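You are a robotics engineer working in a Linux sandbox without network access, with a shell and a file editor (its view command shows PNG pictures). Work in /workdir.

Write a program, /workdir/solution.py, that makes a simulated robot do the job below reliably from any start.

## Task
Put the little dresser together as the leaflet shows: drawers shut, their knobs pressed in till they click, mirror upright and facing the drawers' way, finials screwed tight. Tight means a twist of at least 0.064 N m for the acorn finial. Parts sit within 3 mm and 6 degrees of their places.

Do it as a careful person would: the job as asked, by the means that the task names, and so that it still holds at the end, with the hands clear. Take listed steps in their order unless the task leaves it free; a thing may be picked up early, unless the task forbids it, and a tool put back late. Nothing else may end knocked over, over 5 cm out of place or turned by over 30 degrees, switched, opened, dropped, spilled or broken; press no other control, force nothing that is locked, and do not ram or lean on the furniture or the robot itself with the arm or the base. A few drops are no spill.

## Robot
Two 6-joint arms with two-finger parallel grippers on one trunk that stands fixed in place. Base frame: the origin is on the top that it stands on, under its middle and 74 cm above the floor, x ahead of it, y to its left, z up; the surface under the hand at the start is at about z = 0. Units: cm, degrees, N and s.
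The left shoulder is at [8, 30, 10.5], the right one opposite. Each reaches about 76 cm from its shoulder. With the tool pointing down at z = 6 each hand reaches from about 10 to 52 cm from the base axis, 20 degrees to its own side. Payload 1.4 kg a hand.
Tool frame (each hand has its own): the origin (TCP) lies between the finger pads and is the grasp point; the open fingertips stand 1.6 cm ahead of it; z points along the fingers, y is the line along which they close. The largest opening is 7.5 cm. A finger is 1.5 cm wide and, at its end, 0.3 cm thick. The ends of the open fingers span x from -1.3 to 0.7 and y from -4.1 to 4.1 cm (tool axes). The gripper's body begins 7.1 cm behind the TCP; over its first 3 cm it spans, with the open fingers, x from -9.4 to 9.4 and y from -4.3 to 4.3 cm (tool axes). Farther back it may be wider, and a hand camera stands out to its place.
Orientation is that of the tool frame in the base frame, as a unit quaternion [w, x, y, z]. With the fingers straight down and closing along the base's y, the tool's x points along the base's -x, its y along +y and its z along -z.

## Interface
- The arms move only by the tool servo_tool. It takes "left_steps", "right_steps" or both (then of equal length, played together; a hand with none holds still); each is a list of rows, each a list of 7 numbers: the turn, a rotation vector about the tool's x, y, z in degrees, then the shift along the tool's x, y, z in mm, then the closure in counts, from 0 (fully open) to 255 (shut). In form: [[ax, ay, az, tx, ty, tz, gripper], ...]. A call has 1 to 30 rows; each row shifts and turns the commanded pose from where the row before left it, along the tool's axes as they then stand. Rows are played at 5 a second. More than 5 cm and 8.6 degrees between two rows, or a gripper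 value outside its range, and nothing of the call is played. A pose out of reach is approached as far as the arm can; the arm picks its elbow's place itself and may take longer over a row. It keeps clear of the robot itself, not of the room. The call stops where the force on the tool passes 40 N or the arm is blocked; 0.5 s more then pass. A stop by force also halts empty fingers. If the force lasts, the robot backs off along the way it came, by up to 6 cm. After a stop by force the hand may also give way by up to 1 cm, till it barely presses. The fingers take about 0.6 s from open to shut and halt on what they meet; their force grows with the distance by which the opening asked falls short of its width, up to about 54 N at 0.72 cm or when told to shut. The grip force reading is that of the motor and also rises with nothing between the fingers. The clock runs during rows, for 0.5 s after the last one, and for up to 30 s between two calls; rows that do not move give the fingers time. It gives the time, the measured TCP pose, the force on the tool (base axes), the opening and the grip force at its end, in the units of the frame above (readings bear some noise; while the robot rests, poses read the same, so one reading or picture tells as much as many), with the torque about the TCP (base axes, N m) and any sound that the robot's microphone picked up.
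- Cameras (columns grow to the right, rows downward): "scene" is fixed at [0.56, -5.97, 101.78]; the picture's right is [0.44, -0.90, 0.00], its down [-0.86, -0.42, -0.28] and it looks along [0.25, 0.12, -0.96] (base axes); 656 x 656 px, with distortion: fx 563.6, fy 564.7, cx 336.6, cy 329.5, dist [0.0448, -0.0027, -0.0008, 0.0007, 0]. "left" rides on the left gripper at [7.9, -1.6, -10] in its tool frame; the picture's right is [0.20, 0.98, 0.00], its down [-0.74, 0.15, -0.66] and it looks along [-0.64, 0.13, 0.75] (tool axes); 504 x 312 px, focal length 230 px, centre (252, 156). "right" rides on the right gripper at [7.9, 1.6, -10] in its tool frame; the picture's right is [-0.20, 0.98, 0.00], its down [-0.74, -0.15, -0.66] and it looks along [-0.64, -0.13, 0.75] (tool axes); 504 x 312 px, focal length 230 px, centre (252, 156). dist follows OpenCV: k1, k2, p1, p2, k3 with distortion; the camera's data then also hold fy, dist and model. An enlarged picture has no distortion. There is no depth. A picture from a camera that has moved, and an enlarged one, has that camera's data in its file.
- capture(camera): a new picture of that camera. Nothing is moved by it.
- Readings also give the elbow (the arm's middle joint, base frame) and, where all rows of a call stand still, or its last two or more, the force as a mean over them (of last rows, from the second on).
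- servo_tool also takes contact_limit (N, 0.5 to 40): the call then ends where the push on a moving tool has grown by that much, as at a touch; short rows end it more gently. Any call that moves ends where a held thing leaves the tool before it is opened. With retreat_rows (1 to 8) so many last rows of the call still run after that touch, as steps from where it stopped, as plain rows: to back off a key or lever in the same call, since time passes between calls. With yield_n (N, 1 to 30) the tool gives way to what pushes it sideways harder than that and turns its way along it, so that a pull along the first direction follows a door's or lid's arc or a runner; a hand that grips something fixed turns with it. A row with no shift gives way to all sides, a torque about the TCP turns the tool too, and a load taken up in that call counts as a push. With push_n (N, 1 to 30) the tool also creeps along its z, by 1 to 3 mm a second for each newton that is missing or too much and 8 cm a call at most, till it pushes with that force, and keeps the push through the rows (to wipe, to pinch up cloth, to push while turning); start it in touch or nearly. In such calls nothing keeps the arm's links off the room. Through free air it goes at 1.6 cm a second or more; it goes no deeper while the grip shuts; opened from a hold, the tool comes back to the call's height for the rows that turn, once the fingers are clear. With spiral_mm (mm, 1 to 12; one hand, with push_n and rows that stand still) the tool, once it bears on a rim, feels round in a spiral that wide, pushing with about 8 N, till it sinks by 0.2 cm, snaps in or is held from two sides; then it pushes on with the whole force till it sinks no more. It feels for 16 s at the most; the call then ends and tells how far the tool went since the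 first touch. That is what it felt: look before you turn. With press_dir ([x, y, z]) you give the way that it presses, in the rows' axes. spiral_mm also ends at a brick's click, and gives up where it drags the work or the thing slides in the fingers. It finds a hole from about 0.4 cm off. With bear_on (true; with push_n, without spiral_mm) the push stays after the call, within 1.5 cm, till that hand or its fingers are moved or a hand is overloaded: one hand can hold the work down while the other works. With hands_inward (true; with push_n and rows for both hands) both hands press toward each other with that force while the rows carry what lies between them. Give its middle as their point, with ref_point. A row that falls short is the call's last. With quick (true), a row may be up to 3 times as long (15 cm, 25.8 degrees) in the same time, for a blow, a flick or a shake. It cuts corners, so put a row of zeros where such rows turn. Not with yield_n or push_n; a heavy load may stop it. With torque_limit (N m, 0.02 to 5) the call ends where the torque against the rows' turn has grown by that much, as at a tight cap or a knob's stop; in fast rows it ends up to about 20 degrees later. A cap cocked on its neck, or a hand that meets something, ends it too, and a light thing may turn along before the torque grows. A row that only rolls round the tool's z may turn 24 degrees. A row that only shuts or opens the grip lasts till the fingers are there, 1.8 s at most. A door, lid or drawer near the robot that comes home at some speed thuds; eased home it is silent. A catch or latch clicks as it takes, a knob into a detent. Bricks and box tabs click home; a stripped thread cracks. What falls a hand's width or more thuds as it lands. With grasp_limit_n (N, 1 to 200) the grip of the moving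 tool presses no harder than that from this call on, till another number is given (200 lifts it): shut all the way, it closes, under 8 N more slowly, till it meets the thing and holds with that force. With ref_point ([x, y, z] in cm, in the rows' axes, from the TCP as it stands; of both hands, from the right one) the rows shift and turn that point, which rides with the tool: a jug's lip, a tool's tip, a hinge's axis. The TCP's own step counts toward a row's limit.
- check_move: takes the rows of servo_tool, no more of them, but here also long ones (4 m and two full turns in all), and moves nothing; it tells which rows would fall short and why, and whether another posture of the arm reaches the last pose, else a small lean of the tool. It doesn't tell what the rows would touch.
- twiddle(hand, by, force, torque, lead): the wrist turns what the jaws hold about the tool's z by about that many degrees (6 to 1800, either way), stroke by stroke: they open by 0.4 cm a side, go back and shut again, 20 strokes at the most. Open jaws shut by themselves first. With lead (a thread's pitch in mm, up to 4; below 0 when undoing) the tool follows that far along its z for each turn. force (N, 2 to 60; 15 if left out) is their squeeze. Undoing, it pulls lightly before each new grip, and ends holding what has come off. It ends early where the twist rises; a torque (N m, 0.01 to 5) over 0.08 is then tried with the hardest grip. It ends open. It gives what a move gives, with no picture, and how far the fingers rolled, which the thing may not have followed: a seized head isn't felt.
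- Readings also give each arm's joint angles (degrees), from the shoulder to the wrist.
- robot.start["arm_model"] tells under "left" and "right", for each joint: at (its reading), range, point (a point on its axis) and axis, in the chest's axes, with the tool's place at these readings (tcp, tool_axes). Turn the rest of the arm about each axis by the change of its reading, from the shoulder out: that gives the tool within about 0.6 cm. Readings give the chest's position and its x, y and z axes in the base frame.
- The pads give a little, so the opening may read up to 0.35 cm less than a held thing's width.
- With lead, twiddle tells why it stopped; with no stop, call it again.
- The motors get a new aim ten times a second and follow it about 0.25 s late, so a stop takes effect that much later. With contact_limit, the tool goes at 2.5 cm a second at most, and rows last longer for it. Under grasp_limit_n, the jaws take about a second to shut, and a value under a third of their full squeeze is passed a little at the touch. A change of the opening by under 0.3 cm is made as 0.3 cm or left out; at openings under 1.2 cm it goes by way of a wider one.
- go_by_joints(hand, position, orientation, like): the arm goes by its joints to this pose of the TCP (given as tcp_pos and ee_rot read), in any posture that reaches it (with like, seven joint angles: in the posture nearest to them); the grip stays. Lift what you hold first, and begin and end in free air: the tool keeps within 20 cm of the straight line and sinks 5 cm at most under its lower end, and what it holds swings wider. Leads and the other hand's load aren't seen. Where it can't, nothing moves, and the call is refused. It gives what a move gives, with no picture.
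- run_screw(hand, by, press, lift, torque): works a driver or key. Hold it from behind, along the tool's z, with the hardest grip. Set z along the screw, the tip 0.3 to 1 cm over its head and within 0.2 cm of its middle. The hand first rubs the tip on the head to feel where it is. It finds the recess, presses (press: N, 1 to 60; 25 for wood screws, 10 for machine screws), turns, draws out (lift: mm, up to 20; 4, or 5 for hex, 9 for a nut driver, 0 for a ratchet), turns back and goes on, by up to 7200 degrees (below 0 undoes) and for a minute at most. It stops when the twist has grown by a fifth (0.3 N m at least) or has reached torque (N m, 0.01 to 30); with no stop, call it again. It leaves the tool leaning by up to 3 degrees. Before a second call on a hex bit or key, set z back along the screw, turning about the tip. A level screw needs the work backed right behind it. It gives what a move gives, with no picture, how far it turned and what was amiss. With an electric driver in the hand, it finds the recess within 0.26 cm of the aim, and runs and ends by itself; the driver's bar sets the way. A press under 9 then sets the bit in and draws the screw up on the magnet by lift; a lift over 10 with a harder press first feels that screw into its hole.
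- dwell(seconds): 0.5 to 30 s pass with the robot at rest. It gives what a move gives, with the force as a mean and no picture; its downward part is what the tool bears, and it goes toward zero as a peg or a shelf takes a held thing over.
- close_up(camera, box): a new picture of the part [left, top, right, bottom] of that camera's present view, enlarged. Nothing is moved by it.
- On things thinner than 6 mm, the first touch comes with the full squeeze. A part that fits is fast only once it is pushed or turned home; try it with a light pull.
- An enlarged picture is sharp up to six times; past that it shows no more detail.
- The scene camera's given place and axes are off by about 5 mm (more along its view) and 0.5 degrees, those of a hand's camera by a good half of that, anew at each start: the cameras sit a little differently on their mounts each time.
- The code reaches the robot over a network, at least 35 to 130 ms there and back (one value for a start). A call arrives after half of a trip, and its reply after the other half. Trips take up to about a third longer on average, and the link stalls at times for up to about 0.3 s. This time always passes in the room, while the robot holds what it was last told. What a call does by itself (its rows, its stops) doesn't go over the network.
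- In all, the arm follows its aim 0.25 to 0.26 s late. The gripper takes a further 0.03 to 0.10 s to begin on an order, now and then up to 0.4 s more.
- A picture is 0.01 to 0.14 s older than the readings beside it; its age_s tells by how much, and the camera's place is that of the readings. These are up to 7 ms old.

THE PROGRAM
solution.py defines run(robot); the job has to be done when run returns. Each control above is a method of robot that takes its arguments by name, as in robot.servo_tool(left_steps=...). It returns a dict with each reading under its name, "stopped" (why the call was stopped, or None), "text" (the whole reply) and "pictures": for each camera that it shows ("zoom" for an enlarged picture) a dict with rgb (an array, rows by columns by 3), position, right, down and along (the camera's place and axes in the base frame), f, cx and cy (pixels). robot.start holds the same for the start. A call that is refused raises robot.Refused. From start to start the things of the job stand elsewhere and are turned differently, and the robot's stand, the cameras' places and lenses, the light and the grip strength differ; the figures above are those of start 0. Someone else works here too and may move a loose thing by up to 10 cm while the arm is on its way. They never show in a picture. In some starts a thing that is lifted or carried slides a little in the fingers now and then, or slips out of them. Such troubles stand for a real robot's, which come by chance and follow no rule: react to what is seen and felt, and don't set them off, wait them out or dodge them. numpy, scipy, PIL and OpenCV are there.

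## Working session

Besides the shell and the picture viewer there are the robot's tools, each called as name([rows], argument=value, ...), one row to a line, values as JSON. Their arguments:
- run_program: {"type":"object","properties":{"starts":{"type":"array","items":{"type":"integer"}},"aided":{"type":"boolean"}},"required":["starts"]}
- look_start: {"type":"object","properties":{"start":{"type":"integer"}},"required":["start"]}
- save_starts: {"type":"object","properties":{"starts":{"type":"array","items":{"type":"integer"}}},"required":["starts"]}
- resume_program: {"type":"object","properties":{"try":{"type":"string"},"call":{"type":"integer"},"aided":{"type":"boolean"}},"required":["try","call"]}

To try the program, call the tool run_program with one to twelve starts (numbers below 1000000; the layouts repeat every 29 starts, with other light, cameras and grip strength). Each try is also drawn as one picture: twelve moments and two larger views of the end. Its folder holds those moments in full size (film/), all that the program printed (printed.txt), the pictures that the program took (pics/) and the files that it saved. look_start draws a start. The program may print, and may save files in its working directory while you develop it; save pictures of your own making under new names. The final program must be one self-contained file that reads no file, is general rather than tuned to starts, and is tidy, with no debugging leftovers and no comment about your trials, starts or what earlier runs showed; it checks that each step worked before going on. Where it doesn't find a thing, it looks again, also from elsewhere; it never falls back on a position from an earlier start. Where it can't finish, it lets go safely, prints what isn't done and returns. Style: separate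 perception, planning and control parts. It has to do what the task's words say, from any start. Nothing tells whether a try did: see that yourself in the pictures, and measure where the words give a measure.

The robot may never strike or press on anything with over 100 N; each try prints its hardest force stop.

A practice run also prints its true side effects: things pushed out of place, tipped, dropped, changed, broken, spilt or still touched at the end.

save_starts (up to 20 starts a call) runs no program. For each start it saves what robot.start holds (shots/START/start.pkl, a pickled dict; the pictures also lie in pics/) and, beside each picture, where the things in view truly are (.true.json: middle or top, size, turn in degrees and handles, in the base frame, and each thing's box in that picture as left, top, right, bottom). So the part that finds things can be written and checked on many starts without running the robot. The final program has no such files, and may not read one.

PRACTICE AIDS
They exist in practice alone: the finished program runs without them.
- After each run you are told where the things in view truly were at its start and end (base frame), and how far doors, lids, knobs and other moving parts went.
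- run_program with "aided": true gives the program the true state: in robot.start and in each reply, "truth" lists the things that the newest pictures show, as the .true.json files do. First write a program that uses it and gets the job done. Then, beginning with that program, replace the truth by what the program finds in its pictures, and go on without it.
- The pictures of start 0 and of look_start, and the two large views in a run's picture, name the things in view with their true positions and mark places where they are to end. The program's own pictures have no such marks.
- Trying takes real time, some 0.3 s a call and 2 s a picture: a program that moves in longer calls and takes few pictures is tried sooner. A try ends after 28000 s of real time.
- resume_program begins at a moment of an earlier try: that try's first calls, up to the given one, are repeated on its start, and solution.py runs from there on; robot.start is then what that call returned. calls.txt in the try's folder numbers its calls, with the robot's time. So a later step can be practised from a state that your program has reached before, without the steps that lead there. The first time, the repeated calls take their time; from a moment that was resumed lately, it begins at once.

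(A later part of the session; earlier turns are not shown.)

```bash
cd /workdir; cat src/60_job.py
```

```text
# ======================================================================================================
# The job
# ======================================================================================================

TIGHT = 0.1  # N m: the twist to be felt on a finial, with a margin over the 0.064 asked for
OPEN_PLAY = (0.06, 0.4, 0.08), (0.5, 0.3, 0.6)  # cm and degrees that a drawer may be off in its runners
SHUT_PLAY = (0.06, 0.14, 0.08), (0.5, 0.3, 0.6)  # and once it is shut
SETBACKS = (Trouble, ArithmeticError, LookupError, TypeError, ValueError, StopIteration)


class Job(Worker):
    """The leaflet's steps. After trouble each is begun again, and goes on from what has been reached."""

    def __init__(self, robot):
        super().__init__(robot)
        self.shutting, self.pressed, self.clicked = {}, [], []

    def survey(self):
        bench = self.bench
        if not bench.board.known:
            views = bench.find_board()
            if bench.find(bench.chest, views, bench.board.middle, 14):
                for finial in bench.finials:
                    bench.find(finial, views, apply(bench.board.pose, (25, -5, 0)), 24)
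        if not bench.chest.known:
            self.search(bench.chest)
        for finial in sorted(bench.finials, key=lambda part: not part.known):
            with contextlib.suppress(Trouble):
                self.locate(finial)

    def set_chest(self):
        """Slides the chest to where both arms can work on it, with its front toward the robot."""
        chest = self.bench.chest
        if not chest.known:
            self.search(chest)
        for _ in range(6):
            route = self.planner.chest_route()
            self.clear(self.planner.work_zones(route))
            if not route:
                return
            choice = self.planner.drag(route)
            if choice is None:
                raise Trouble('the chest cannot be reached')
            hand = choice.hand
            self.take(chest, choice, 45)
            self.make_way(hand, [frame @ choice.grip.tool for frame in choice.end[::4]])
            hand.glide(*[frame @ inverse(chest.local) for frame in choice.end], pace=0.5, free=False)
            self.let_go(hand)
            if not self.look([hand], [chest], doubt=2, least=0.48):
                self.locate(chest)

    def clear(self, zones):
        """Moves the parts that lie about out of some zones, where a hand can get at them."""
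        for part in self.bench.loose()[1:]:
            if part.parent is None and box_gaps(moved_beads(part.pose[None], part.kind.beads), zones)[0] < 0.3:
                self.locate(part)
                choice = self.planner.station(part, zones=zones)
                if choice:
                    self.move(part, choice)

    def drawer_seat(self, index):
        return Seat(self.bench.drawers[index], self.bench.chest, shift((5.3, -5.3)[index], -5.635, 4.02), EY, (0, 9.63, 0), 9.63,
                    0.8, OPEN_PLAY, (1.5, 0, 0), (0, 0, 0.1))

    def put_drawer(self, index):
        """Slides a drawer in by its front. At the right one the wrist leans away, to leave room for the other arm."""
        seat, hand = self.drawer_seat(index), self.link.left
        if seat.part.parent is seat.base:
            return self.shut_again(seat)
        lean = 0.25 * (index == 0)
        self.fetch(seat, [hand], seat.depth + 1.8, 3.0, lambda tool: -1.5 * abs(tool[:3, 2] @ seat.base.pose[:3, 0] - lean))
        grip = inverse(seat.part.local)
        lifting = [shift(z=rise) @ turn_about((0, -0.25, 2.1), EX, tilt) @ grip for rise, tilt in ((1.5, 5), (3.0, 15), (4.2, 25))]
        shutting = self.shutting[seat.part] = shift(0, -1.25, 1.0) @ turn(EX, 25) @ pose(axes=grip[:3, :3]) @ pose(-FINGERTIP)
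        ahead = [seat.pose(3.0) @ tool for tool in [grip] + lifting] + [seat.pose() @ shutting]
        self.hold_chest(hand.other, seat, self.swept(hand, ahead, 3.0, 5 * seat.way_in), 14)
        self.enter(hand, seat, 1.5, 1.5)
        for short in (6.0, 3.0):
            hand.glide(seat.tool(short), pace=0.15, free=False)
            if seat.short() > short + 0.5:
                hand.press(seat.tool(short), 1.5 * seat.way_in, seat.entry, 0.3, 14)
                hand.relax()
        self.check(seat)
        if seat.short() > 5:
            raise Trouble('the drawer jams')
        seat.local = shift(z=-0.15) @ seat.local
        self.leave(hand, seat, [seat.part.pose @ tool for tool in lifting])
        self.check(seat, first=True)
        return self.shut_drawer(hand, seat, shutting)

    def hold_chest(self, hand, *arguments, **wishes):
        if not self.brace(hand, *arguments, **wishes):
            self.planner.failures.append((hand.other, hand.other.pose))
            raise Trouble('there is no room to hold the chest down')

    def shut_drawer(self, hand, seat, shutting):
        """Pushes a drawer in with the shut fingers, which have a given pose in its frame."""
        before = seat.pose(seat.short() + 0.9) @ shutting
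        hand.glide(shift(z=max(hand.pose[2, 3] - before[2, 3], 2.2)) @ before)
        hand.set_gap(0, 15)
        hand.glide(before)
        hand.glide(seat.pose() @ shutting, pace=0.12, free=False)
        for force in (3, 7, 12):
            hand.press(seat.pose() @ shutting, force * seat.way_in, apply(seat.pose() @ shutting, FINGERTIP))
            seat.part.place(seat.pose(np.clip((seat.pose() @ shutting - hand.pose)[:3, 3] @ seat.way_in, 0, 3)))
            hand.relax()
            self.check(seat, first=True)
            if seat.short() < 0.15:
                break
        hand.glide(seat.pose(1.5) @ shutting, shift(z=2.5) @ seat.pose(1.5) @ shutting)
        self.unbrace(hand.other)
        if seat.short() > 0.25:
            raise Trouble('the drawer would not shut')

    def shut_again(self, seat):
        """Looks at a drawer in the chest, and shuts it, beside its knob, if it stands open."""
        hand, seat.local, seat.part.play = self.link.left, shift(z=-0.15) @ seat.local, seat.play
        self.rest(hand.other)
        self.watch(hand, apply(seat.part.pose, list(itertools.product((-5, 5), (-3, 0), (-2, 2)))), toward=seat.way_in - EZ)
        if not any(self.look([hand], [seat.part, seat.base], doubt=doubt) for doubt in (1, 4)):
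            raise Trouble('the drawer is not where it was')
        if seat.short() > 0.2:
            shutting = shift(x=-2.8) @ self.shutting[seat.part]
            self.travel(hand, hand.reach(shift(z=4) @ seat.pose(seat.short() + 0.9) @ shutting))
            self.hold_chest(hand.other, seat, self.swept(hand, [seat.pose() @ shutting], 3.0), 14)
            self.shut_drawer(hand, seat, shutting)

    def check_drawers(self):
        for index in (0, 1):
            self.shut_again(self.drawer_seat(index))

    def knob_seat(self, index):
        return Seat(self.bench.knobs[index], self.bench.drawers[index], shift(0, -0.99, 0.1) @ turn(EX, -90), EZ, (0, 0, 0.88), 0.88,
                    0.3, ((0.02, 0.02, 0.2), (1.0, 1.0, 0)), leeway=0.36)

    def put_knob(self, index):
        """Sets a knob into its hole and presses it home. One that is in the hole already is gripped anew there."""
        seat, hand = self.knob_seat(index), self.link.left

        def liking(tool):
            along = tool[:3, 2] @ seat.way_in
            return 2 * along if along > 0.6 else -99

        if seat.part in self.clicked:
            return
        entered, seat.base.play = seat.part.parent is seat.base, SHUT_PLAY
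        if entered:
            choice = self.planner.choose(seat.part, [], [hand], liking)
            if choice is None:
                raise Trouble('the knob cannot be reached')
            self.take(seat.part, choice, 54)
            seat.local = seat.local @ turn(EZ, yaw_of(inverse(seat.pose()) @ seat.part.pose))
        else:
            self.fetch(seat, [hand], seat.depth + 1.6, 0, liking, 54)
        try:
            self.hold_chest(hand.other, seat, self.swept(hand, [seat.tool(0)], 3.5, 14 * seat.way_in), 22)
            if not entered:
                self.link.sounds.clear()
                self.enter(hand, seat, 2.0, 2.0)
            entered = True
            self.click_in(hand, seat)
        finally:
            held_by_hole = seat.caught or entered and seat.in_line and seat.short() < seat.depth - 0.15
            if hand.load and (seat.part in self.clicked or held_by_hole):
                self.leave(hand, seat)
        self.check(seat)
        self.unbrace(hand.other)

    def click_in(self, hand, seat):
        """Presses a knob home till it is heard to click. After many silent rounds, it will do if it bears a light pull."""
        for forces in ((5, 8, 11, 14), (11, 14, 16, 18, 21)):
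            self.pressed.append(seat.part)
            with contextlib.suppress(Blocked):
                self.press_knob(hand, seat, forces)
            self.link.play({arm: arm.easing() for arm in self.link.hands})
            if self.link.heard('snap', 'click') or self.pressed.count(seat.part) > 3 and self.bears_pull(hand, seat):
                self.clicked.append(seat.part)
                return self.check(seat, first=True)
        raise Trouble('the knob did not click')

    def press_knob(self, hand, seat, forces):
        """Presses harder and harder, till there is a click or the chest gives way. The other hand bears down and pushes back."""
        other, start = hand.other, seat.entry
        for force in forces:
            holding = -max(22, 10 + force) * EZ - 0.7 * max(force - 7, 0) * seat.way_in
            pushing = hand.pressing(seat.tool(0), force * seat.way_in, seat.entry, 0.05, 10)
            self.link.play({hand: np.vstack([pushing] + [pushing[-1]] * 4),
                            other: other.pressing(other.bracing, holding, apply(other.bracing, FINGERTIP))})
            if self.link.heard('snap', 'click'):
                return
            self.check(seat, first=force > 8)
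            if norm(seat.entry - start) > 0.7:
                return

    def bears_pull(self, hand, seat):
        """Tells whether a light pull on a knob draws its drawer along. Both are then pushed back."""
        drawer, shut, home = seat.base, seat.base.local, hand.pose
        hand.glide(pose(-0.6 * seat.way_in) @ home, pace=0.06, free=False)
        drawn = (home - hand.pose)[:3, 3] @ seat.way_in
        drawer.ride(drawer.parent, pose(-drawn / 2 * seat.way_in) @ drawer.pose, OPEN_PLAY, drawer.pivot)
        try:
            self.check(seat, first=True)
            return drawn > 0.35 and seat.short() < 0.2
        finally:
            drawer.local, drawer.play = shut, SHUT_PLAY
            hand.press(home, 4 * seat.way_in, seat.entry, 0.1, 12)
            hand.relax()

    def rail_seat(self):
        return Seat(self.bench.rail, self.bench.chest, shift(0, 2.07, 6.6), -EZ, (0, 0, 0), 0.8, 0.4,
                    ((0.05, 0.05, 0.1), (3.0, 0.5, 0.4)), (11, 3.2, 0), (0.35, 0.3, 0), (6.0, 0.4, 0))

    def post_seat(self, index):
        return Seat(self.bench.posts[index], self.bench.chest, flat((-8.8, 8.8)[index], 2.07, 6.64, 180 * index), -EZ, (0, 0, 0), 1.95, 0.5,
                    ((0.03, 0.03, 0.15), (1.0, 1.0, 1.5)), (7, 7, 0), (0.35, 0.35, 0), (0.6, 0.6, 0))

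    def put_tenon(self, seat):
        """Sets the rail or a post into the chest's top, while the other hand holds the chest down and watches."""
        if seat.part.parent is seat.base:
            return
        hand = self.fetch(seat, self.link.hands, seat.depth + 2.0, 0, force=54)
        ahead = self.swept(hand, [seat.tool(seat.depth + 0.6, 1, 1), seat.tool(0)], hand.gap + 1.5, 15 * seat.way_in)
        across = seat.entry - hand.camera.pose[:3, 3]
        braced = self.brace(hand.other, seat, ahead, 16, blind=5.0, across=across)
        if not braced:
            self.watch_entry(hand, seat, across=across)
        self.hook_in(hand, seat, 5.0 if braced else 2.2, (5, 10, 15, 20, 27))
        self.leave(hand, seat)
        self.check(seat)
        self.unbrace(hand.other)

    def mirror_seat(self):
        return Seat(self.bench.mirror, self.bench.chest, shift(0, 2.11, 10.84), -EZ, (0, -0.04, 7.52), 2.73, 0.6,
                    ((0.1, 0.08, 0.05), (9.0, 0.3, 0.4)), (0, 2.5, 0), (0.1, 0, 0), (7.9, 0, 0), (1.0, 0.5, 0.5))

    def put_mirror(self):
        seat, axes = self.mirror_seat(), self.bench.chest.pose[:3, :3]
        if seat.part.parent is seat.base:
            return
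        hover = seat.depth + 0.8
        hand = self.fetch(seat, self.link.hands, hover, 0, force=45, before=3.0)
        self.watch_entry(hand, seat, across=axes[:, 0], toward=axes[:, 1])
        self.check(seat, first=True)
        self.pass_between(hand, seat, hover)
        self.hook_in(hand, seat, 1.5)
        self.line_up(hand, seat, 1.7)
        hand.glide(seat.tool(0), pace=0.08, free=False)
        if not self.push_home(hand, seat, (1.5, 3, 6)):
            raise Trouble('the mirror would not go into its cradles')
        self.leave(hand, seat)
        seat.part.pivot = pose(MIRROR_PINS)
        self.see_mirror(self.link.hands, seat)

    def see_mirror(self, hands, seat):
        """Measures the hung mirror, with as much of its posts as shows."""
        standing = [part for part in self.bench.posts + self.bench.finials if seat.base in part.chain()] + [seat.base]
        if not any(self.look(hands, [seat.part], seat.landmarks(1.2), True, doubt, standing, 0.42) for doubt in (1, 3)):
            raise Trouble('the mirror is not where it was')

    def pass_between(self, hand, seat, hover):
        """Brings the mirror in between the cradles from the front."""
        for _ in range(5):
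            for _ in range(2):
                hand.settle(seat.stages(hover, 0, 1.7)[0] @ inverse(seat.part.local), tries=3)
                self.check(seat)
            hand.glide(seat.tool(hover), pace=0.12, free=False)
            self.check(seat)
            if norm(seat.aside()) < 0.5 and seat.part.angle_to(seat.pose()) < 3:
                return
        raise Trouble('the mirror would not pass between the posts')

    def finial_seat(self, index):
        """The seat on a post for the finial that is on it, or else for one that is held or lies nearest."""
        post = self.bench.posts[index]
        finial = min((part for part in self.bench.finials if part.parent is not self.bench.posts[1 - index]),
                     key=lambda part: (part.parent is None, not part.known, norm(part.middle - post.middle)))
        return Seat(finial, post, shift(z=14.45), -EZ, (0, 0, 0), 1.05, 0.31, ((0.03, 0.03, 0.2), (1.5, 1.5, 0)))

    def put_finial(self, index):
        seat = self.finial_seat(index)
        if seat.part.parent is not seat.base:
            hand = self.fetch(seat, self.link.hands, seat.depth + 2.1, 0.6, force=20)
            self.watch_entry(hand, seat, across=[seat.entry - hand.camera.pose[:3, 3], EZ])
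            self.enter(hand, seat, 1.5, 4)
            self.link.sounds.clear()
            self.leave(hand, seat)
            fallen = self.link.heard('thud')
        else:
            fallen = not any(self.watch(hand, seat.landmarks(2.0), across=EZ) and self.see_finial(hand, seat, True)
                             for hand in self.free_hands(seat.entry))
        if fallen:
            self.lose(seat.part)
            raise Trouble('the finial has fallen off')
        self.screw_down(self.link.hands[index], seat)

    def see_finial(self, hand, seat, wide):
        """Measures a finial on its stud. Tells whether it is there."""
        dresser = [self.bench.chest, self.bench.mirror] + self.bench.posts
        return any(self.look([hand], [seat.part], seat.landmarks(2.0), wide, doubt, dresser) for wide, doubt in ((wide, 0.6), (True, 2.0)))

    def screw_down(self, hand, seat):
        """Turns a finial down its stud. Once it is tight, the fingers slip on it at a twist that their squeeze sets."""
        finial, gap = seat.part, 3.6
        swing = self.planner.swing(hand, finial, gap)
        if len(swing) < 8:
            raise Trouble('there is no room to turn the finial')
        tools = pose(apply(finial.pose, finial.kind.head)) @ np.array(swing)
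        self.make_way(hand, tools[::3])
        self.open_up(hand, gap)
        self.travel(hand, hand.reach(shift(z=3.0) @ tools[0] @ shift(z=-1.0)))
        self.hold_chest(hand.other, seat, self.swept(hand, tools[::3], gap), 16, blind=0.0)
        heights, idle, tight, squeeze = [], [], 0, 18
        for _ in range(1100 // len(swing)):
            if not self.see_finial(hand, seat, not heights):
                raise Trouble('the finial is not on its stud')
            heights.append(seat.short())
            running = len(idle) < 3 or 0.14 < heights[-1] < heights[-4] - 0.03
            torque = self.stroke(hand, finial, swing, 8 if running else squeeze)
            if torque is not None and running:
                idle.append(torque)
            elif torque is not None:
                tight = tight + 1 if torque - np.median(idle[-6:]) > TIGHT else 0
                squeeze = min(squeeze + (heights[-1] < 0.2), 40)
            if tight == 2:
                break
        hand.glide(shift(z=3.0) @ hand.pose @ shift(z=-1.0), pace=0.4)
        self.unbrace(hand.other)
        if tight < 2 or heights[-1] > 0.25:
            raise Trouble('the finial would not screw down')

    def mirror_lean(self):
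        return np.degrees(difference(self.bench.chest.pose, self.bench.mirror.pose)[3])

    def set_upright(self):
        """Stands the hung mirror upright, and looks from the side whether it stays so."""
        seat, lean = self.mirror_seat(), 9.0
        mirror, ahead = seat.part, seat.base.pose[:3, 1]
        choice = self.planner.choose(mirror, [seat.pose()], self.link.hands)
        if choice is None:
            raise Trouble('the mirror cannot be reached')
        hand = choice.hand
        for count in range(7):
            self.watch(hand.other, mirror.surroundings(0), across=ahead,
                       spheres=self.swept(hand, [shift(z=rise) @ seat.pose() @ choice.grip.tool for rise in (0, 4)], 4.6))
            for _ in range(2):
                self.see_mirror([hand.other], seat)
            if abs(self.mirror_lean()) < 2.2 + 0.4 * count:
                return
            if not count and self.watch(hand, mirror.surroundings(0), toward=2 * (seat.pose() @ choice.grip.tool)[:3, 2]):
                self.look([hand], [], also=[mirror, seat.base] + self.bench.posts + self.bench.finials)
            lean = float(np.clip(lean - 0.7 * self.mirror_lean() * (count > 0), 0, 15))
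            choice.start = mirror.pose
            self.take(mirror, choice, 20)
            self.rehang(hand, seat, lean)
            self.link.call('dwell', seconds=12)
        raise Trouble('the mirror will not stay upright')

    def rehang(self, hand, seat, lean):
        """Sets the mirror's pins down against the rear cheeks of the cradles, which keep it from rolling backward."""
        aim = seat.pose() @ shift(y=0.55) @ turn_about(MIRROR_PINS, EX, lean) @ inverse(seat.part.local)
        try:
            hand.relax()
            hand.glide(shift(z=0.3) @ hand.pose, shift(z=0.3) @ aim, pace=0.08, free=False)
            hand.glide(shift(z=-0.15) @ aim, pace=0.05, free=False)
        finally:
            hand.load = None
            seat.part.ride(seat.base, seat.pose(), seat.play, pose(MIRROR_PINS))
            hand.relax()
            for gap in (1.7, 2.3, 3.2, 4.2):
                hand.set_gap(gap)
        hand.glide(pose(self.planner.room(hand).retreat(hand.posture, 2.5)) @ hand.pose, pace=0.3)

    def clear_hands(self):
        for hand in self.link.hands:
            self.rest(hand)

    def steps(self):
        def both(name, action):
            return [(f'{name} {index + 1}', functools.partial(action, index)) for index in (0, 1)]

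        return [('survey', self.survey), ('chest', self.set_chest), *both('drawer', self.put_drawer), *both('knob', self.put_knob),
                ('rail', lambda: self.put_tenon(self.rail_seat())), *both('post', lambda index: self.put_tenon(self.post_seat(index))),
                ('mirror', self.put_mirror), *both('finial', self.put_finial), ('drawers shut', self.check_drawers),
                ('mirror upright', self.set_upright), ('hands clear', self.clear_hands)]

    def attempt(self, name, step):
        """Does a step. After trouble it sees how things stand, and tries again."""
        self.planner.failures.clear()
        for count in range(7):
            try:
                if count:
                    self.recover(afresh=count > 1)
                    self.regain_chest()
                return step()
            except SETBACKS as trouble:
                print(f'{name}: {trouble}')
        raise Trouble(f'{name} failed')

    def regain_chest(self):
        """Sets the chest back if it has been moved, as long as it can be taken by its sockets."""
        bench = self.bench
        if bench.board.known and not any(post.parent is bench.chest for post in bench.posts) and len(self.planner.chest_route()) > 6:
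            if all(not hand.load or self.put_away(hand) for hand in self.link.hands):
                self.set_chest()

    def give_up(self):
        """Sets down what the hands hold, and takes them clear."""
        for action in (self.ease_off, *(functools.partial(self.unload, hand) for hand in self.link.hands), self.clear_hands):
            with contextlib.suppress(*SETBACKS):
                action()

    def unload(self, hand):
        if hand.load and not self.put_away(hand):
            part = hand.load
            spot = next(places[0] for places in itertools.islice(self.planner.places(part), 1, None) if places)
            level = apply(spot, part.shape.middle) - part.middle
            self.set_down(hand, shift(*level[:2], BOARD_TOP - part.corners[:, 2].min()) @ part.pose)


def run(robot):
    job = Job(robot)
    steps = job.steps()
    for index, (name, step) in enumerate(steps):
        try:
            job.attempt(name, step)
        except Trouble:
            job.give_up()
            print('Not done:', ', '.join(name for name, _ in steps[index:]))
            return
    print('The dresser is assembled.')
```

```bash
cd /workdir; cat src/55_skills.py | head -c 29500
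```

```text
class Worker:
    """Moves that need both the eyes and the hands: going, looking, taking and putting in."""

    def __init__(self, robot):
        self.link = Link(robot)
        self.bench = Bench(self.link)
        self.planner, self.seat, self.dropped = Planner(self.bench), None, []

    @contextlib.contextmanager
    def trying(self, hand, tool):
        """If what is done at a pose of the tool goes wrong, the planner is to prefer others from then on."""
        self.planner.failures.append((hand, tool))
        yield
        self.planner.failures.pop()

    def travel(self, hand, goal, insist=True):
        """Goes round everything to a posture. If need be, the other arm makes way."""
        self.unbrace(hand)
        if insist and not hand.other.load:
            self.make_way(hand, [hand.kinematics.forward(goal)], 1.0)
        for margin, yielding in ((1.5, False), (1.5, True), (0.8, False)):
            if yielding and not (insist and not hand.other.load and self.rest(hand.other)):
                continue
            way = self.planner.room(hand).path(hand.posture, goal, margin)
            if way is not None:
                with contextlib.suppress(Guarded):
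                    return hand.follow(way[1:], 0.8)
        raise Barred(f'the {hand.side} arm found no free way')

    def rest(self, hand):
        """Draws an arm back over its own base. Tells whether it had to move."""
        self.unbrace(hand)
        if np.abs(hand.posture - REST).max() < 5:
            return False
        self.travel(hand, REST, insist=False)
        return True

    def open_up(self, hand, gap):
        """Sets the gap of an empty hand, after taking it to where there is room for that."""
        self.unbrace(hand)
        back = self.planner.room(hand, gap).way_out(hand.posture, 1.6) if gap > hand.gap + 0.3 else None
        if back is not None and back.any():
            hand.glide(pose(back) @ hand.pose, pace=0.4)
        hand.set_gap(gap)

    def make_way(self, hand, tools, margin=4.0):
        """Sends the other arm to rest unless it is well clear of where a hand is to work."""
        joints = hand.kinematics.solve(np.array(tools))
        if bead_gaps(np.concatenate(hand.body.spheres(joints, hand.gap)[:3], 1), hand.other.bulk()).min() < margin:
            self.rest(hand.other)

    def watch(self, hand, points, **wishes):
        """Takes a hand's camera to where it sees some points. Tells whether it got to such a place."""
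        goal = self.planner.vantage(hand, points, **wishes)
        with contextlib.suppress(Barred):
            if goal is not None and np.abs(goal - hand.posture).max() > 0.2:
                self.travel(hand, goal, insist=False)
            return goal is not None
        return False

    def look(self, hands, subjects, points=None, wide=True, doubt=1.0, also=(), least=0.33):
        """Measures some parts in new pictures, and some more if they show. Tells whether any was seen, and all of the first."""
        views = [self.bench.view(hand) for hand in hands if wide]
        views += [view for view in (self.bench.close_view(hand, points) for hand in hands if points is not None) if view]
        parts = list(dict.fromkeys([*subjects, *also]))
        for part in parts:
            part.loosen(doubt)
        seen = self.bench.measure(views, parts, least) if views else []
        return bool(seen) and set(subjects) <= set(seen)

    def free_hands(self, point):
        """The hands that hold nothing, the one nearer to a point first."""
        return sorted((hand for hand in self.link.hands if not hand.load), key=lambda hand: norm(hand.kinematics.points[0] - point))

    def inspect(self, part):
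        """Looks at a part from close above, to be sure of it and of how it lies. Tells whether it is there."""
        bench, thought = self.bench, (part.parent, part.local, part.play)
        for hand, toward in itertools.product(self.free_hands(part.middle), (-EZ, EY - EZ)):
            if not self.watch(hand, np.vstack([part.surroundings(1.5), part.surroundings(-0.5)]), toward=2 * toward):
                continue
            wide = bench.view(hand)
            if part.parent is bench.board and part.kind in (RAIL, MIRROR):
                bench.try_leans(part, [wide])
            part.loosen(3)
            least = 0.5 if part.parent or part.kind.turned else 0.65
            if part in bench.measure([wide], [part], least) or bench.find(part, [wide], part.middle, 6):
                if not part.kind.turned or part not in bench.loose():
                    return True
                close = bench.close_view(hand, part.surroundings(0.8))
                if close and (bench.lodge(part) or bench.orient(part, [close]) > 0.6):
                    part.loosen(4 if part.play else 1)
                    if part in bench.measure([wide, close], [part], 0.5):
                        return True
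            part.known, (part.parent, part.local, part.play) = True, thought
        part.known = False
        return False

    def search(self, part):
        """Looks for a part with every camera from afar, then in its holders, then over each stretch of the bench in turn."""
        bench, last, shunned, part.known = self.bench, part.middle, [], False
        for hand in self.link.hands:
            self.rest(hand)
        if self.spot(part, bench.all_views(), bench.board.middle, 48, shunned):
            return
        for frame, play in bench.holders(part):
            part.ride(bench.board, frame, play)
            if self.inspect(part):
                return
        if self.spot(part, bench.overhead_views((-40, -12)), apply(bench.board.pose, (0, -26, 0)), 46, shunned):
            return
        stretches = apply(bench.board.pose, [(x, y, 0) for x in (0, 18, -18, 35, -35) for y in (-14, -1, 12, -32)])
        for middle in sorted(stretches, key=lambda point: norm(point - last)):
            hand = self.free_hands(middle)[0]
            if (self.watch(hand, middle + 7 * np.array([EX, -EX, EY, -EY]), toward=-2 * EZ)
                    and self.spot(part, [bench.view(hand)], middle, 18, shunned)):
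                return
        raise Trouble(f'the {part.name} was not found')

    def spot(self, part, views, middle, radius, shunned):
        """Inspects what looks like a part in some views, near a point. False leads join the shunned places."""
        self.bench.measure(views)
        views = [view.frozen() for view in views]
        for _ in range(3):
            if not self.bench.find(part, views, middle, radius, shunned, lenience=0.05):
                break
            shunned.append(part.middle)
            if self.inspect(part):
                return True
        return False

    def locate(self, part):
        """Makes sure of where a part lies, unless it hangs."""
        if not (self.bench.swings(part) or part.known and self.inspect(part)):
            self.search(part)

    def review(self):
        """Looks whether the loose things are still where they were, and finds those that are not. Returns the ones that moved."""
        places = {part: part.middle for part in self.bench.missing(self.bench.loose())}
        for part in places:
            self.locate(part)
        return [part for part, place in places.items() if norm(part.middle - place) > 1.5]

    def take(self, part, choice, force=30):
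        """Closes a hand on a part."""
        hand, grip = choice.hand, choice.grip
        with self.trying(hand, choice.start @ grip.tool):
            self.approach(part, choice)
            self.close_on(hand, part, grip, force)
        held = inverse(hand.pose) @ part.pose
        axis, point = held[:3, :3] @ grip.axis, apply(held, grip.point)
        held = shift(y=-point[1]) @ turn_about(point, np.cross(axis, EY), angle_between(axis, EY)) @ held
        part.ride(hand.node, hand.pose @ held, ((0.2, 0.08, 0.2), (1.5, 3.0, 1.5)), inverse(held))
        hand.load = part

    def approach(self, part, choice):
        """Brings the open fingers round a part, looking at it, and at what else may have been moved, on the way.

        The hung mirror may be hidden by a post or a finial, which then guides the hand."""
        hand, grip = choice.hand, choice.grip
        part.place(choice.start)
        planned = part.pose
        for first in (True, False):
            self.make_way(hand, [planned @ grip.tool])
            self.open_up(hand, grip.width + self.planner.SPARE)
            back = self.planner.room(hand).retreat(hand.kinematics.solve(planned @ grip.tool), 3.5)
            self.travel(hand, hand.reach(pose(back) @ planned @ grip.tool))
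            postures = np.array([hand.joints, hand.other.joints])
            for moved in self.review() if first else []:
                raise Trouble(f'the {moved.name} has been moved')
            if np.abs(postures - [hand.joints, hand.other.joints]).max() < 1:
                break
            part.place(planned)
        subjects, also = ([], [part] + self.bench.posts + self.bench.finials) if self.bench.swings(part) else ([part], [])
        for first in (True, False):
            near = apply(part.pose, grip.point + 2.2 * np.array(list(itertools.product((-1, 1), repeat=3))))
            if not self.look([hand], subjects, near if not first or part.kind.turned else None, first, 1.0 if first else 0.4, also, 0.48):
                self.locate(part)
                raise Trouble(f'the {part.name} is not where it was')
            if first:
                hand.glide(pose(unit(back) * max(norm(back) - 1.6, 1.9)) @ part.pose @ grip.tool)
        hand.settle(part.pose @ grip.tool, tolerance=0.15 if part.kind.turned else 0.2, tries=3 + 2 * part.kind.turned)

    def close_on(self, hand, part, grip, force):
        """Shuts the fingers on a part, above what it lies on. Their gap tells if they have caught a knob's holder instead."""
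        gap = hand.gap
        for rise in (0.05, 0.1, 0.2, 0.3):
            shut = moved_beads(hand.pose[None], finger_beads(grip.width - PAD_GIVE))
            if box_gaps(shut, self.planner.obstacles([part]))[0] < 0.2 + 0.08 * (part.kind is KNOB):
                hand.glide(shift(z=rise) @ part.pose @ grip.tool)
        hand.set_gap(0, force)
        for _ in range(3):
            if part.kind is KNOB and part.parent is self.bench.board and hand.gap > grip.width - 0.075:
                hand.set_gap(round(gap, 1))
                higher = shift(z=0.17) @ hand.pose
                hand.settle(higher, tolerance=0.07)
                hand.set_gap(0, force)
        if not -0.55 < hand.gap - grip.width < 0.3:
            self.let_go(hand, grip.width)
            self.locate(part)
            raise Trouble(f'the fingers missed the {part.name}')

    def lift(self, hand):
        """Raises what a hand has taken, gently at first in case the fingers have caught something fixed."""
        low, name = hand.pose, hand.load.name
        for rise, pace, least in ((1.5, 0.2, -0.5), (LIFT, 0.3, 1.2)):
            hand.glide(shift(z=rise) @ low, pace=pace, free=False)
            moved = (hand.pose - low)[:3, 3]
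            if moved[2] < least or norm(moved[:2]) > 0.8 + 0.3 * moved[2]:
                self.planner.failures.append((hand, low))
                hand.glide(low, pace=0.2, free=False)
                self.let_go(hand)
                raise Trouble(f'the {name} would not lift')
        hand.settle(shift(z=LIFT + min(self.bench.follow_load(hand), 1.5)) @ low, tolerance=0.5, tries=2)

    def let_go(self, hand, width=None, retreat=None):
        """Opens the fingers a little and draws them off whatever they held, through some poses if given."""
        part, hand.load = hand.load, None
        if part and part.parent is hand.node and not self.bench.lodge(part):
            part.lay(self.bench.resting(part))
        hand.relax()
        hand.set_gap(min((width or hand.gap + 0.2) + self.planner.SPARE, OPEN))
        hand.glide(*retreat or [pose(self.planner.room(hand).retreat(hand.posture, 2.0)) @ hand.pose], pace=0.4)

    def set_down(self, hand, end):
        """Lowers a hand's load into a pose, and lets go once it is down."""
        part = hand.load

        def tool(rise):
            return shift(z=rise) @ end @ inverse(part.local)

        with self.trying(hand, tool(0)):
            self.make_way(hand, [tool(0)])
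            self.travel(hand, hand.reach(tool(LIFT)))
            self.bench.follow_load(hand)
            if not any(self.look([hand], [part], part.corners, doubt=doubt) for doubt in (1, 4)):
                raise Trouble(f'the {part.name} is not in the hand as it should be')
            hand.settle(tool(2.5), apply(end, part.shape.middle), 0.15, 3)
            hand.glide(tool(0.5), pace=0.15, free=False)
            if norm((hand.pose - tool(0.5))[:3, 3]) < 0.5:
                hand.settle(tool(0.5), tolerance=0.12)
            hand.glide(tool(-0.05), pace=0.08, free=False)
            for sway in (0.2, 0.5):
                if (hand.pose - tool(0))[2, 3] > 0.45:
                    hand.press(tool(0), -2.0 * EZ, part.middle, sway, 14)
                    hand.relax()
            if (hand.pose - tool(0))[2, 3] > 0.6:
                hand.glide(tool(LIFT), free=False)
                raise Trouble(f'the {part.name} would not go down')
        part.lay(end)
        self.bench.lodge(part)
        self.let_go(hand)

    def move(self, part, choice):
        """Takes a part and sets it down elsewhere."""
        self.take(part, choice)
        self.lift(choice.hand)
        self.set_down(choice.hand, choice.end)

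    def nudge(self, part):
        """Pushes a finial out of a place where no grip fits."""
        plan, thought = part.kind is FINIAL and self.planner.sweep(part), part.middle
        if not plan:
            for other in self.bench.loose():
                if norm(other.middle - thought) < 13:
                    self.locate(other)
            raise Trouble(f'the {part.name} cannot be brought into reach')
        hand, tools = plan
        with self.trying(hand, tools[0]):
            self.make_way(hand, tools)
            self.unbrace(hand)
            hand.set_gap(0, 15)
            self.travel(hand, hand.reach(shift(z=2.5) @ tools[0]))
            if self.look([hand], [part], part.surroundings(1.5), least=0.48):
                start, end = shift(*(part.middle - thought)[:2]) @ tools
                hand.glide(shift(z=2.0) @ start, start)
                hand.glide(end, pace=0.06, free=False)
                part.lay(pose((end - start)[:3, 3] * 0.7) @ part.pose)
                hand.glide(shift(z=3.0) @ blend(start, end, 0.85))

    def put_away(self, hand):
        """Sets a hand's load down on a free place. Tells whether there is one that suits the grip."""
        end = self.planner.drop_off(hand)
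        if end is not None:
            self.set_down(hand, end)
        return end is not None

    def pick_up(self, part, ends, hands, liking, force):
        """Gets a part into a hand, with a grip that suits some poses. If need be, it is first set down elsewhere."""
        for hand in self.link.hands:
            choice = hand.load is part and hand in hands and self.planner.go_on(hand, ends, liking)
            if choice:
                return choice
            if hand.load and not self.put_away(hand):
                raise Trouble(f'there is no place for the {hand.load.name}')
        for _ in range(4):
            if not part.known or part.parent is None:
                self.locate(part)
            choice = self.planner.choose(part, ends, hands, liking)
            if choice:
                self.take(part, choice, force)
                self.lift(choice.hand)
                return choice
            choice = self.planner.station(part, ends, hands, liking, self.planner.work_zones([])[:1])
            if choice:
                self.move(part, choice)
            else:
                self.nudge(part)
        raise Trouble(f'no grip suits the {part.name}')

    def fetch(self, seat, hands, hover, until, liking=None, force=30, before=0.0):
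        """Carries a part to its line, or so far before that, hover short of the seat. The grip lets it go in as far as until."""
        choice = self.pick_up(seat.part, seat.stages(hover, until, before), hands, liking, force)
        hand, self.seat, seat.until = choice.hand, seat, until
        seat.local = seat.local @ inverse(seat.pose(until)) @ choice.end
        if seat.cornered:
            self.planner.pick_corner(hand, seat)
        self.make_way(hand, [seat.tool(short) for short in (hover, until)])
        goal = seat.stages(hover, until, before)[0] @ inverse(seat.part.local)
        with self.trying(hand, goal):
            if distance(hand.pose, goal)[0] < 3.5 and distance(hand.pose, goal)[1] < 15:
                hand.glide(goal)
            else:
                self.travel(hand, hand.reach(goal))
        self.bench.follow_load(hand)
        return hand

    @staticmethod
    def swept(hand, tools, gap, force=np.zeros(3)):
        """Spheres that fill an arm at some poses of its tool: as they lie, and as the robot reads or, at a last push, commands them."""
        joints = hand.reach(tools)
        read = joints - hand.offsets.at(tools)
        read = np.vstack([read, read[-1] + hand.kinematics.bending(read[-1], force)])
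        return np.concatenate(hand.body.spheres(joints, gap)[:3], 1).reshape(-1, 4), hand.body.guarded(read, gap).reshape(-1, 4)

    def watch_entry(self, hand, seat, **wishes):
        """Brings the other hand's camera to where it sees a held part enter."""
        ahead = self.swept(hand, [seat.tool(seat.depth + 0.6, 1, 1), seat.tool(0)], hand.gap + 1.5)
        self.watch(hand.other, seat.landmarks(), spheres=ahead, **wishes)

    def brace(self, hand, seat, spheres, force, **wishes):
        """Holds the chest down with a hand's shut fingers, clear of some spheres. Tells whether there is room to."""
        self.unbrace(hand)
        if hand.gap > 0.2:
            hand.set_gap(0, 15)
        goal = self.planner.brace(hand, seat, spheres, force, **wishes)
        if goal is None:
            return False
        local = inverse(self.bench.chest.pose) @ hand.kinematics.forward(goal)
        self.travel(hand, hand.reach(shift(z=2.0) @ self.bench.chest.pose @ local), insist=False)
        if not self.look([hand], [self.bench.chest]) and self.bench.missing([self.bench.chest]):
            raise Trouble('the chest is not where it was')
        hand.bracing = self.bench.chest.pose @ local
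        hand.glide(hand.bracing, pace=0.12, free=False)
        spot = apply(hand.bracing, FINGERTIP)
        for push in (6, force):
            hand.press(hand.bracing, -push * EZ, spot, rows=6)
            if norm(apply(hand.pose, FINGERTIP) - spot) > 0.9:
                raise Trouble('the fingers find no hold on the chest')
        return True

    @staticmethod
    def unbrace(hand):
        if hand.bracing is not None:
            hand.bracing = None
            hand.relax()
            hand.glide(shift(z=2.0) @ hand.pose, pace=0.3)

    def check(self, seat, first=False):
        """Measures a part against its seat with both hands' cameras."""
        subjects = [seat.part] + (self.bench.posts if seat.part is self.bench.mirror else [seat.base])
        carriers = [node for node in seat.base.chain() if node is not self.bench.board]
        if seat.base in self.bench.posts:
            carriers += self.bench.posts + [self.bench.mirror]
        if self.look(self.link.hands, subjects, seat.landmarks(1.2), first, 1.0 if first else 0.5, carriers):
            return
        for hand in self.link.hands:
            if hand.load is seat.part:
                self.bench.follow_load(hand)
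        if not self.look(self.link.hands, subjects, seat.landmarks(1.2), True, 3.0, carriers):
            raise Trouble(f'the {seat.part.name} or its seat is not where it was')

    def size_up(self, hand, seat):
        """Measures a held part before it goes in, and sets it down again if the fingers would be in its way."""
        self.check(seat, first=True)
        if box_gaps(moved_beads(seat.tool(seat.until)[None], finger_beads(hand.gap)), self.planner.obstacles())[0] < 0.1:
            self.unbrace(hand.other)
            self.put_away(hand)
            raise Trouble(f'the {seat.part.name} sits badly in the hand')

    def line_up(self, hand, seat, *stage, tolerance=0.1):
        """Brings a held part to a stage of its way, in free air."""
        for _ in range(3):
            hand.settle(seat.tool(*stage), apply(seat.pose(*stage), seat.tip), tolerance, 3)
            self.check(seat)
            aim = seat.pose(*stage)
            miss = apply(aim, seat.tip) - apply(seat.part.pose, seat.tip)
            if norm(np.cross(miss, seat.way_in)) < 1.3 * tolerance and norm(miss) < 0.25 and seat.part.angle_to(aim) < 2:
                break

    def enter(self, hand, seat, force, firm):
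        """Lets a held part find its opening, with a light push that sways more and more, and a firm one once it sinks.

        A turned part that misses is then offered nearer or farther, for that is what the hand's camera tells least well."""
        self.size_up(hand, seat)
        turned = seat.part.kind.turned
        for farther in (0, 0, -0.3, 0.25, -0.45, 0.4, -0.15, 0.1):
            if turned:
                seat.offset = farther * unit((seat.entry - hand.camera.pose[:3, 3]) @ seat.pose()[:3, :3] * (1, 1, 0))
            self.line_up(hand, seat, seat.depth + 0.35, 1, 1)
            hand.glide(seat.tool(seat.depth - 0.15, 1, 1), pace=0.06, free=False)
            for sway in (0.1, 0.25, 0.45):
                if seat.short() > seat.depth - 0.28:
                    hand.press(seat.tool(min(seat.short(), seat.depth) - 0.2, turned), force * seat.way_in, seat.entry, sway, 14)
            if seat.depth - seat.catch - 0.15 < seat.short() < seat.depth - 0.12:
                hand.press(seat.tool(seat.depth - seat.catch - 0.3, turned), firm * seat.way_in, seat.entry, 0.1, 12)
            if self.caught(hand, seat):
                return
        raise Trouble(f'the {seat.part.name} would not go in')

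    def hook_in(self, hand, seat, force, forces=()):
        """Lands a held part on its leading corner, draws that against the walls, sinks it and sets the part straight.

        With further forces, it is pushed home as well."""
        self.size_up(hand, seat)
        for share, inset in zip((0.4, 0.3, 0.5) * 3, itertools.cycle((1.0, 1.4))):
            self.line_up(hand, seat, seat.depth + 0.6, inset, 1, tolerance=0.12)
            tip, down = apply(seat.pose(seat.depth), seat.tip), force * seat.way_in
            drawing = -share * force * seat.pose()[:3, :3] @ seat.inward
            hand.glide(seat.tool(seat.depth - 0.3, inset, 1), pace=0.06, free=False)
            hand.press(seat.tool(seat.depth - 0.35, inset, 1), 0.4 * down, tip, rows=5)
            hand.press(seat.tool(seat.depth - 0.4, -0.4, 1), 0.4 * down + drawing, tip, rows=10)
            for stage, sway in (((seat.depth - 0.6, -0.4, 1), 0.2), ((seat.depth - 0.7, -0.4, 0), 0.1)):
                if norm(seat.aside()) < 0.8:
                    hand.press(seat.tool(*stage), down + 0.7 * drawing, tip, sway, 14)
            if self.caught(hand, seat):
                if not forces or self.push_home(hand, seat, forces):
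                    return
                self.draw_back(hand, seat)
        raise Trouble(f'the {seat.part.name} would not go in')

    def caught(self, hand, seat):
        """Tells whether a held part has found its opening. If not, it is drawn back.

        A finial that does not sit just as it should on its stud is first looked at from another side as well."""
        self.check(seat)
        if seat.part.kind is FINIAL and not (seat.caught and seat.short() > 0.55 and norm(seat.aside()) < 0.25):
            self.watch_entry(hand, seat, across=[seat.entry - hand.other.camera.pose[:3, 3], EZ])
            self.check(seat, first=True)
        if seat.caught:
            return True
        self.draw_back(hand, seat)
        return False

    @staticmethod
    def draw_back(hand, seat):
        hand.relax()
        hand.glide(pose((seat.short(seat.tip) - seat.depth - 0.5) * seat.way_in) @ hand.pose, pace=0.12, free=False)

    def push_home(self, hand, seat, forces):
        """Pushes a held part on, harder and harder. Tells whether it is then seen in its place."""
        for force in forces:
            hand.press(seat.tool(-0.05), force * seat.way_in, seat.entry, 0.15, 12)
            self.check(seat)
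            if seat.short() < (0.1 if force < 10 else 0.2) or seat.short() > seat.depth - 0.2:
                break
        return seat.short() < 0.3 and seat.part.angle_to(seat.pose()) < 3.5

    def leave(self, hand, seat, retreat=None):
        """Lets go of a part in its seat."""
        seat.part.ride(seat.base, seat.pose(max(seat.short(), 0)), seat.play, pose(seat.mouth))
        self.let_go(hand, retreat=retreat)

    def stroke(self, hand, finial, swing, squeeze):
        """Grips a finial, swings round it, opens and comes back. Returns the torque at the end of the swing, or None if it missed."""
        tools, gap, torque = pose(apply(finial.pose, finial.kind.head)) @ np.array(swing), hand.gap, None
        hand.settle(tools[0], tolerance=0.22, tries=2)
        try:
            hand.set_gap(0, squeeze)
            if hand.gap > 2.0:
                hand.glide(*tools[1:], pace=1.1, free=False)
                torque = np.mean([self.link.call('dwell', seconds=0.5)[hand.side + '_moment'][2] for _ in range(1 + 2 * (squeeze > 10))])
        finally:
            hand.set_gap(round(gap, 1))
        if torque is not None:
            hand.glide(*tools[::-1], pace=1.3)
        return torque

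    def lose(self, part):
        """Notes that a part has fallen and has to be searched for."""
        part.lay(self.bench.resting(part))
        part.known = False
        self.dropped.append(part)

    def ease_off(self):
        """Takes all strain off the hands, and draws them and their loads back from the dresser."""
        for hand in sorted(self.link.hands, key=lambda hand: hand.bracing is not None):
            if hand.bracing is not None:
                self.planner.failures.append((hand, hand.bracing))
            for action in (Hand.relax, self.unbrace, self.free_load):
                with contextlib.suppress(Trouble):
                    action(hand)

    def free_load(self, hand):
        """Gets a hand's load out of its seat. The chest is let go, and so is a finial on its stud, which would pull the post along."""
        part, seat = hand.load, self.seat
        if part is self.bench.chest:
            self.let_go(hand)
        elif part and hand.gap < 0.3:
            hand.load = None
            self.lose(part)
        elif part and seat and seat.part is part and -1 < seat.short() < seat.depth + 1 and norm(seat.aside()) < 1.5:
            with contextlib.suppress(Trouble):
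                self.check(seat, first=True)
            if part.kind is FINIAL and seat.caught:
                self.leave(hand, seat)
            elif seat.short() < seat.depth + 0.3:
                self.draw_back(hand, seat)

    def recover(self, afresh):
        """Sees how things stand after trouble. Afresh, what the hands hold, bar the mirror, is set down to be taken anew."""
        self.ease_off()
        self.bench.follow_board()
        while self.dropped:
            self.search(self.dropped.pop())
        self.review()
        for hand in self.link.hands:
            if afresh and hand.load not in (None, self.bench.mirror):
                self.put_away(hand)
```

```bash
cd /workdir; cat src/55_skills.py | tail -c +29400; cat src/25_kit.py
```

```text
class Kind:
    """One sort of part.

    Holds are (point, closing axis, width, cost) in its frame; a turned part can be spun about its z to suit them.
    Rough holds are good only for moving it. Attitudes are the poses in which it may lie, with its middle over the origin of a level top."""

    def __init__(self, name, shape, colour, holds=(), attitudes=(), turned=False, boxes=None, rough=(),
                 depths=(0.3, 0.7, 1.0, 1.25)):
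        self.name, self.shape, self.colour, self.turned = name, shape, colour, turned
        self.boxes = shape.boxes if boxes is None else np.array(boxes, float)
        lattice = np.vstack([np.stack(np.meshgrid(*(np.linspace(a, b, int((b - a) / 1.5) + 2) for a, b in zip(*corners))),
                                      -1).reshape(-1, 3) for corners in self.boxes])
        if turned:
            lattice = shape.corners
        lattice = lattice[np.unique(np.round(lattice / 0.5), axis=0, return_index=True)[1]]
        self.beads = np.c_[lattice, np.zeros(len(lattice))]
        self.attitudes = [self.lying(attitude) for attitude in attitudes]
        self.head = np.array(holds[0][0], float) if turned else shape.middle
        self.grips, self.rough_grips = ([Grip(np.array(point, float), sign * unit(axis), angle, depth, width, cost)
                                         for point, axis, width, cost in some for sign in (1, -1)[:2 - (turned and not axis[2])]
                                         for angle in range(0, 360, step) for depth in depths]
                                        for some, step in ((holds, 5), (rough, 10)))

    def headings(self, step):
        """Its attitudes, turned about the vertical in steps of some degrees."""
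        return [turn(EZ, yaw) @ attitude for attitude in self.attitudes
                for yaw in ([0] if self.turned and abs(attitude[2, 2]) > 0.99 else range(0, 360, step))]

    def lying(self, attitude):
        middle = apply(attitude, self.shape.middle)
        return shift(-middle[0], -middle[1], -apply(attitude, np.vstack([self.beads[:, :3], self.shape.corners]))[:, 2].min()) @ attitude


class Grip:
    """A pose of the tool in a part's frame. The hold's point lies between the pads, by depth ahead of the TCP."""

    def __init__(self, point, axis, angle, depth, width, cost):
        self.point, self.axis, self.width, self.cost = point, axis, width, cost + 0.5 * depth
        ahead = unit(axis * axis[2] - EZ + 1e-6 * EX * axis[2])
        self.tool = pose(point, np.c_[np.cross(axis, ahead), axis, ahead]) @ turn(EY, angle) @ shift(0.3 - 0.3 * depth, 0, -depth)


UPRIGHT = np.eye(4)
BOARD = Kind('board', board_shape(), CORK)
CHEST = Kind('chest', chest_shape(), TEAL, [((x, 2.07, 8.35), axis, 2.96, 0) for x in (-8.8, 8.8) for axis in (EX, EY)],
             [UPRIGHT], boxes=[*chest_shape().boxes, ((-10.5, -5.0, 0), (10.5, 5.0, 1.22))])
DRAWER = Kind('drawer', drawer_shape(), FELT, [((0, -0.25, 0.7), EY, 1.5, 0)], [turn(EX, -1.6)])
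KNOB = Kind('knob', knob_shape(), BRASS, [((0, 0, -1.5), EY, 2.0, 0)], [turn(EX, 90)], turned=True, depths=(1.42,))
RAIL = Kind('rail', rail_shape(), CREAM, [((0, 0, 2.6), EY, 0.8, 0)], [UPRIGHT, turn(EX, 90)],
            rough=[((x, 0, 2.2), EY, 0.8, 0.3 * abs(x)) for x in (-5, -2.8, 2.8, 5)])
POST = Kind('post', post_shape(), TEAL, [((0, 0, 11.6), EY, 1.58, 0), ((0, 0, 13.6), EY, 1.58, 0.35), ((0, 0, 13.7), EX, 1.58, 0.5)],
            [turn(EX, 90), turn(EX, -90), turn(EY, -90)])
MIRROR = Kind('mirror', mirror_shape(), CREAM, [((x, 0, 13.6 - 0.05 * x * x), EY, 1.18, 0.15 * abs(x)) for x in (0, -1.5, 1.5, -2.5, 2.5, -3.5, 3.5)],
              [turn(EX, 90), turn(EX, -90)], boxes=mirror_boxes())
FINIAL = Kind('finial', finial_shape(), CREAM, [((0, 0, 2.0), EY, 2.4, 0)], [turn(EX, 90), turn(EX, 122), UPRIGHT], turned=True,
              rough=[((0, 0, 2.0), (0, 0.84, 0.54), 2.55, 1.0), ((0, 0, 1.7), EZ, 3.4, 1.5)])

BOARD_TOP, CHEST_TOP, MIRROR_PINS = 0.6, 7.4, (0, -0.04, 7.78)

# How the kit is laid out in the holders of its board, with the play that each holder leaves (cm, degrees).
KIT = [(DRAWER, shift(-20.5, y, 2.82) @ turn(EX, -1.6) @ shift(y=-4.3), (0.3, 0.3, 0.02), (0.2, 0.1, 1.5)) for y in (-7.1, 6.4)]
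KIT += [(KNOB, shift(-31.5, y, 2.39) @ turn(EX, -90), (0.1, 0.02, 0.2), (1.0, 3.0, 0)) for y in (1.0, -7.0)]
KIT += [(RAIL, shift(23.5, -2.5, BOARD_TOP), (0.2, 0.08, 0.02), (3.0, 0.1, 0.7))]
KIT += [(POST, flat(x, -9.5, BOARD_TOP, yaw), (0.1, 0.1, 0.03), (4.0, 4.0, 3.0)) for x, yaw in ((17.5, 0), (24.5, 180))]
KIT += [(MIRROR, shift(23.5, 5.5, BOARD_TOP), (0.2, 0.08, 0.02), (2.0, 0.1, 0.7))]


class Seat:
    """Where a part belongs on another one.

    It goes in along an axis, first touches at the point mouth (both in its own frame) and then has depth to go.
    Once in by catch, and off its line by less than leeway, it has surely found the opening. In place, it has some play
    (cm, degrees) about that point.
    It is offered with a lean (a rotation vector in degrees) and shifted by an offset. Where the half sizes of its end
    are given as corner, the lean makes a corner lead, which is set inside the opening by that offset."""

    def __init__(self, part, base, local, axis, mouth, depth, catch, play, lean=(0, 0, 0), offset=(0, 0, 0), corner=(0, 0, 0),
                 leeway=0.5):
        self.part, self.base, self.local, self.depth, self.catch, self.play = part, base, local, depth, catch, play
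        self.axis, self.mouth, self.lean, self.offset, self.corner = (np.array(v, float) for v in (axis, mouth, lean, offset, corner))
        self.cornered, self.leeway, self.until = self.corner.any(), leeway, 0.0

    @property
    def inward(self):
        """Signs that lead from the leading corner to the middle of the part's end."""
        return np.sign(np.cross(self.lean, self.axis)) if self.cornered else np.ones(3)

    @property
    def tip(self):
        return self.mouth - self.inward * self.corner

    def pose(self, short=0.0, offset=0.0, lean=0.0):
        """The part's pose when it still has so far to go, with shares of its offset and its lean."""
        leaning = self.lean * lean
        return (self.base.pose @ self.local @ pose(offset * self.inward * self.offset - short * self.axis)
                @ turn_about(self.tip, leaning, norm(leaning)))

    def stages(self, hover, until, before=0.0):
        """The part's poses as it comes, from so far before its line if at all, to hover short of the seat, and goes in."""
        coming = [pose(-before * self.base.pose[:3, 1]) @ self.pose(hover)] if before else []
        return coming + [self.pose(hover), self.pose(until)]

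    def tool(self, *stage):
        """The pose of the tool that holds the part at such a stage."""
        return self.pose(*stage) @ inverse(self.part.local)

    @property
    def way_in(self):
        return self.pose()[:3, :3] @ self.axis

    @property
    def entry(self):
        return apply(self.pose(self.depth), self.mouth)

    def landmarks(self, room=0.0):
        """Points round the part's leading end, just before it enters."""
        corners = self.part.shape.corners
        leading = corners[np.abs((corners - self.mouth) @ self.axis) < 0.3]
        leading = np.array(list(itertools.product(*zip(leading.min(0) - room, leading.max(0) + room))))
        return apply(self.pose(self.depth + 0.5), leading)

    def short(self, point=None):
        """How far the part, or a point of it, still has to go."""
        point = self.mouth if point is None else point
        return float((apply(self.pose(), point) - apply(self.part.pose, point)) @ self.way_in)

    @property
    def in_line(self):
        return norm(self.aside() @ self.pose()[:3, :3] / self.leeway) < 1

    @property
    def caught(self):
        """Whether the part is so far in that it has surely found its opening."""
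        return self.short() < self.depth - self.catch and self.in_line

    def aside(self):
        """How far the part's leading end lies beside its line, as a vector."""
        return apply(self.part.pose, self.mouth) - apply(self.pose(self.short()), self.mouth)
```

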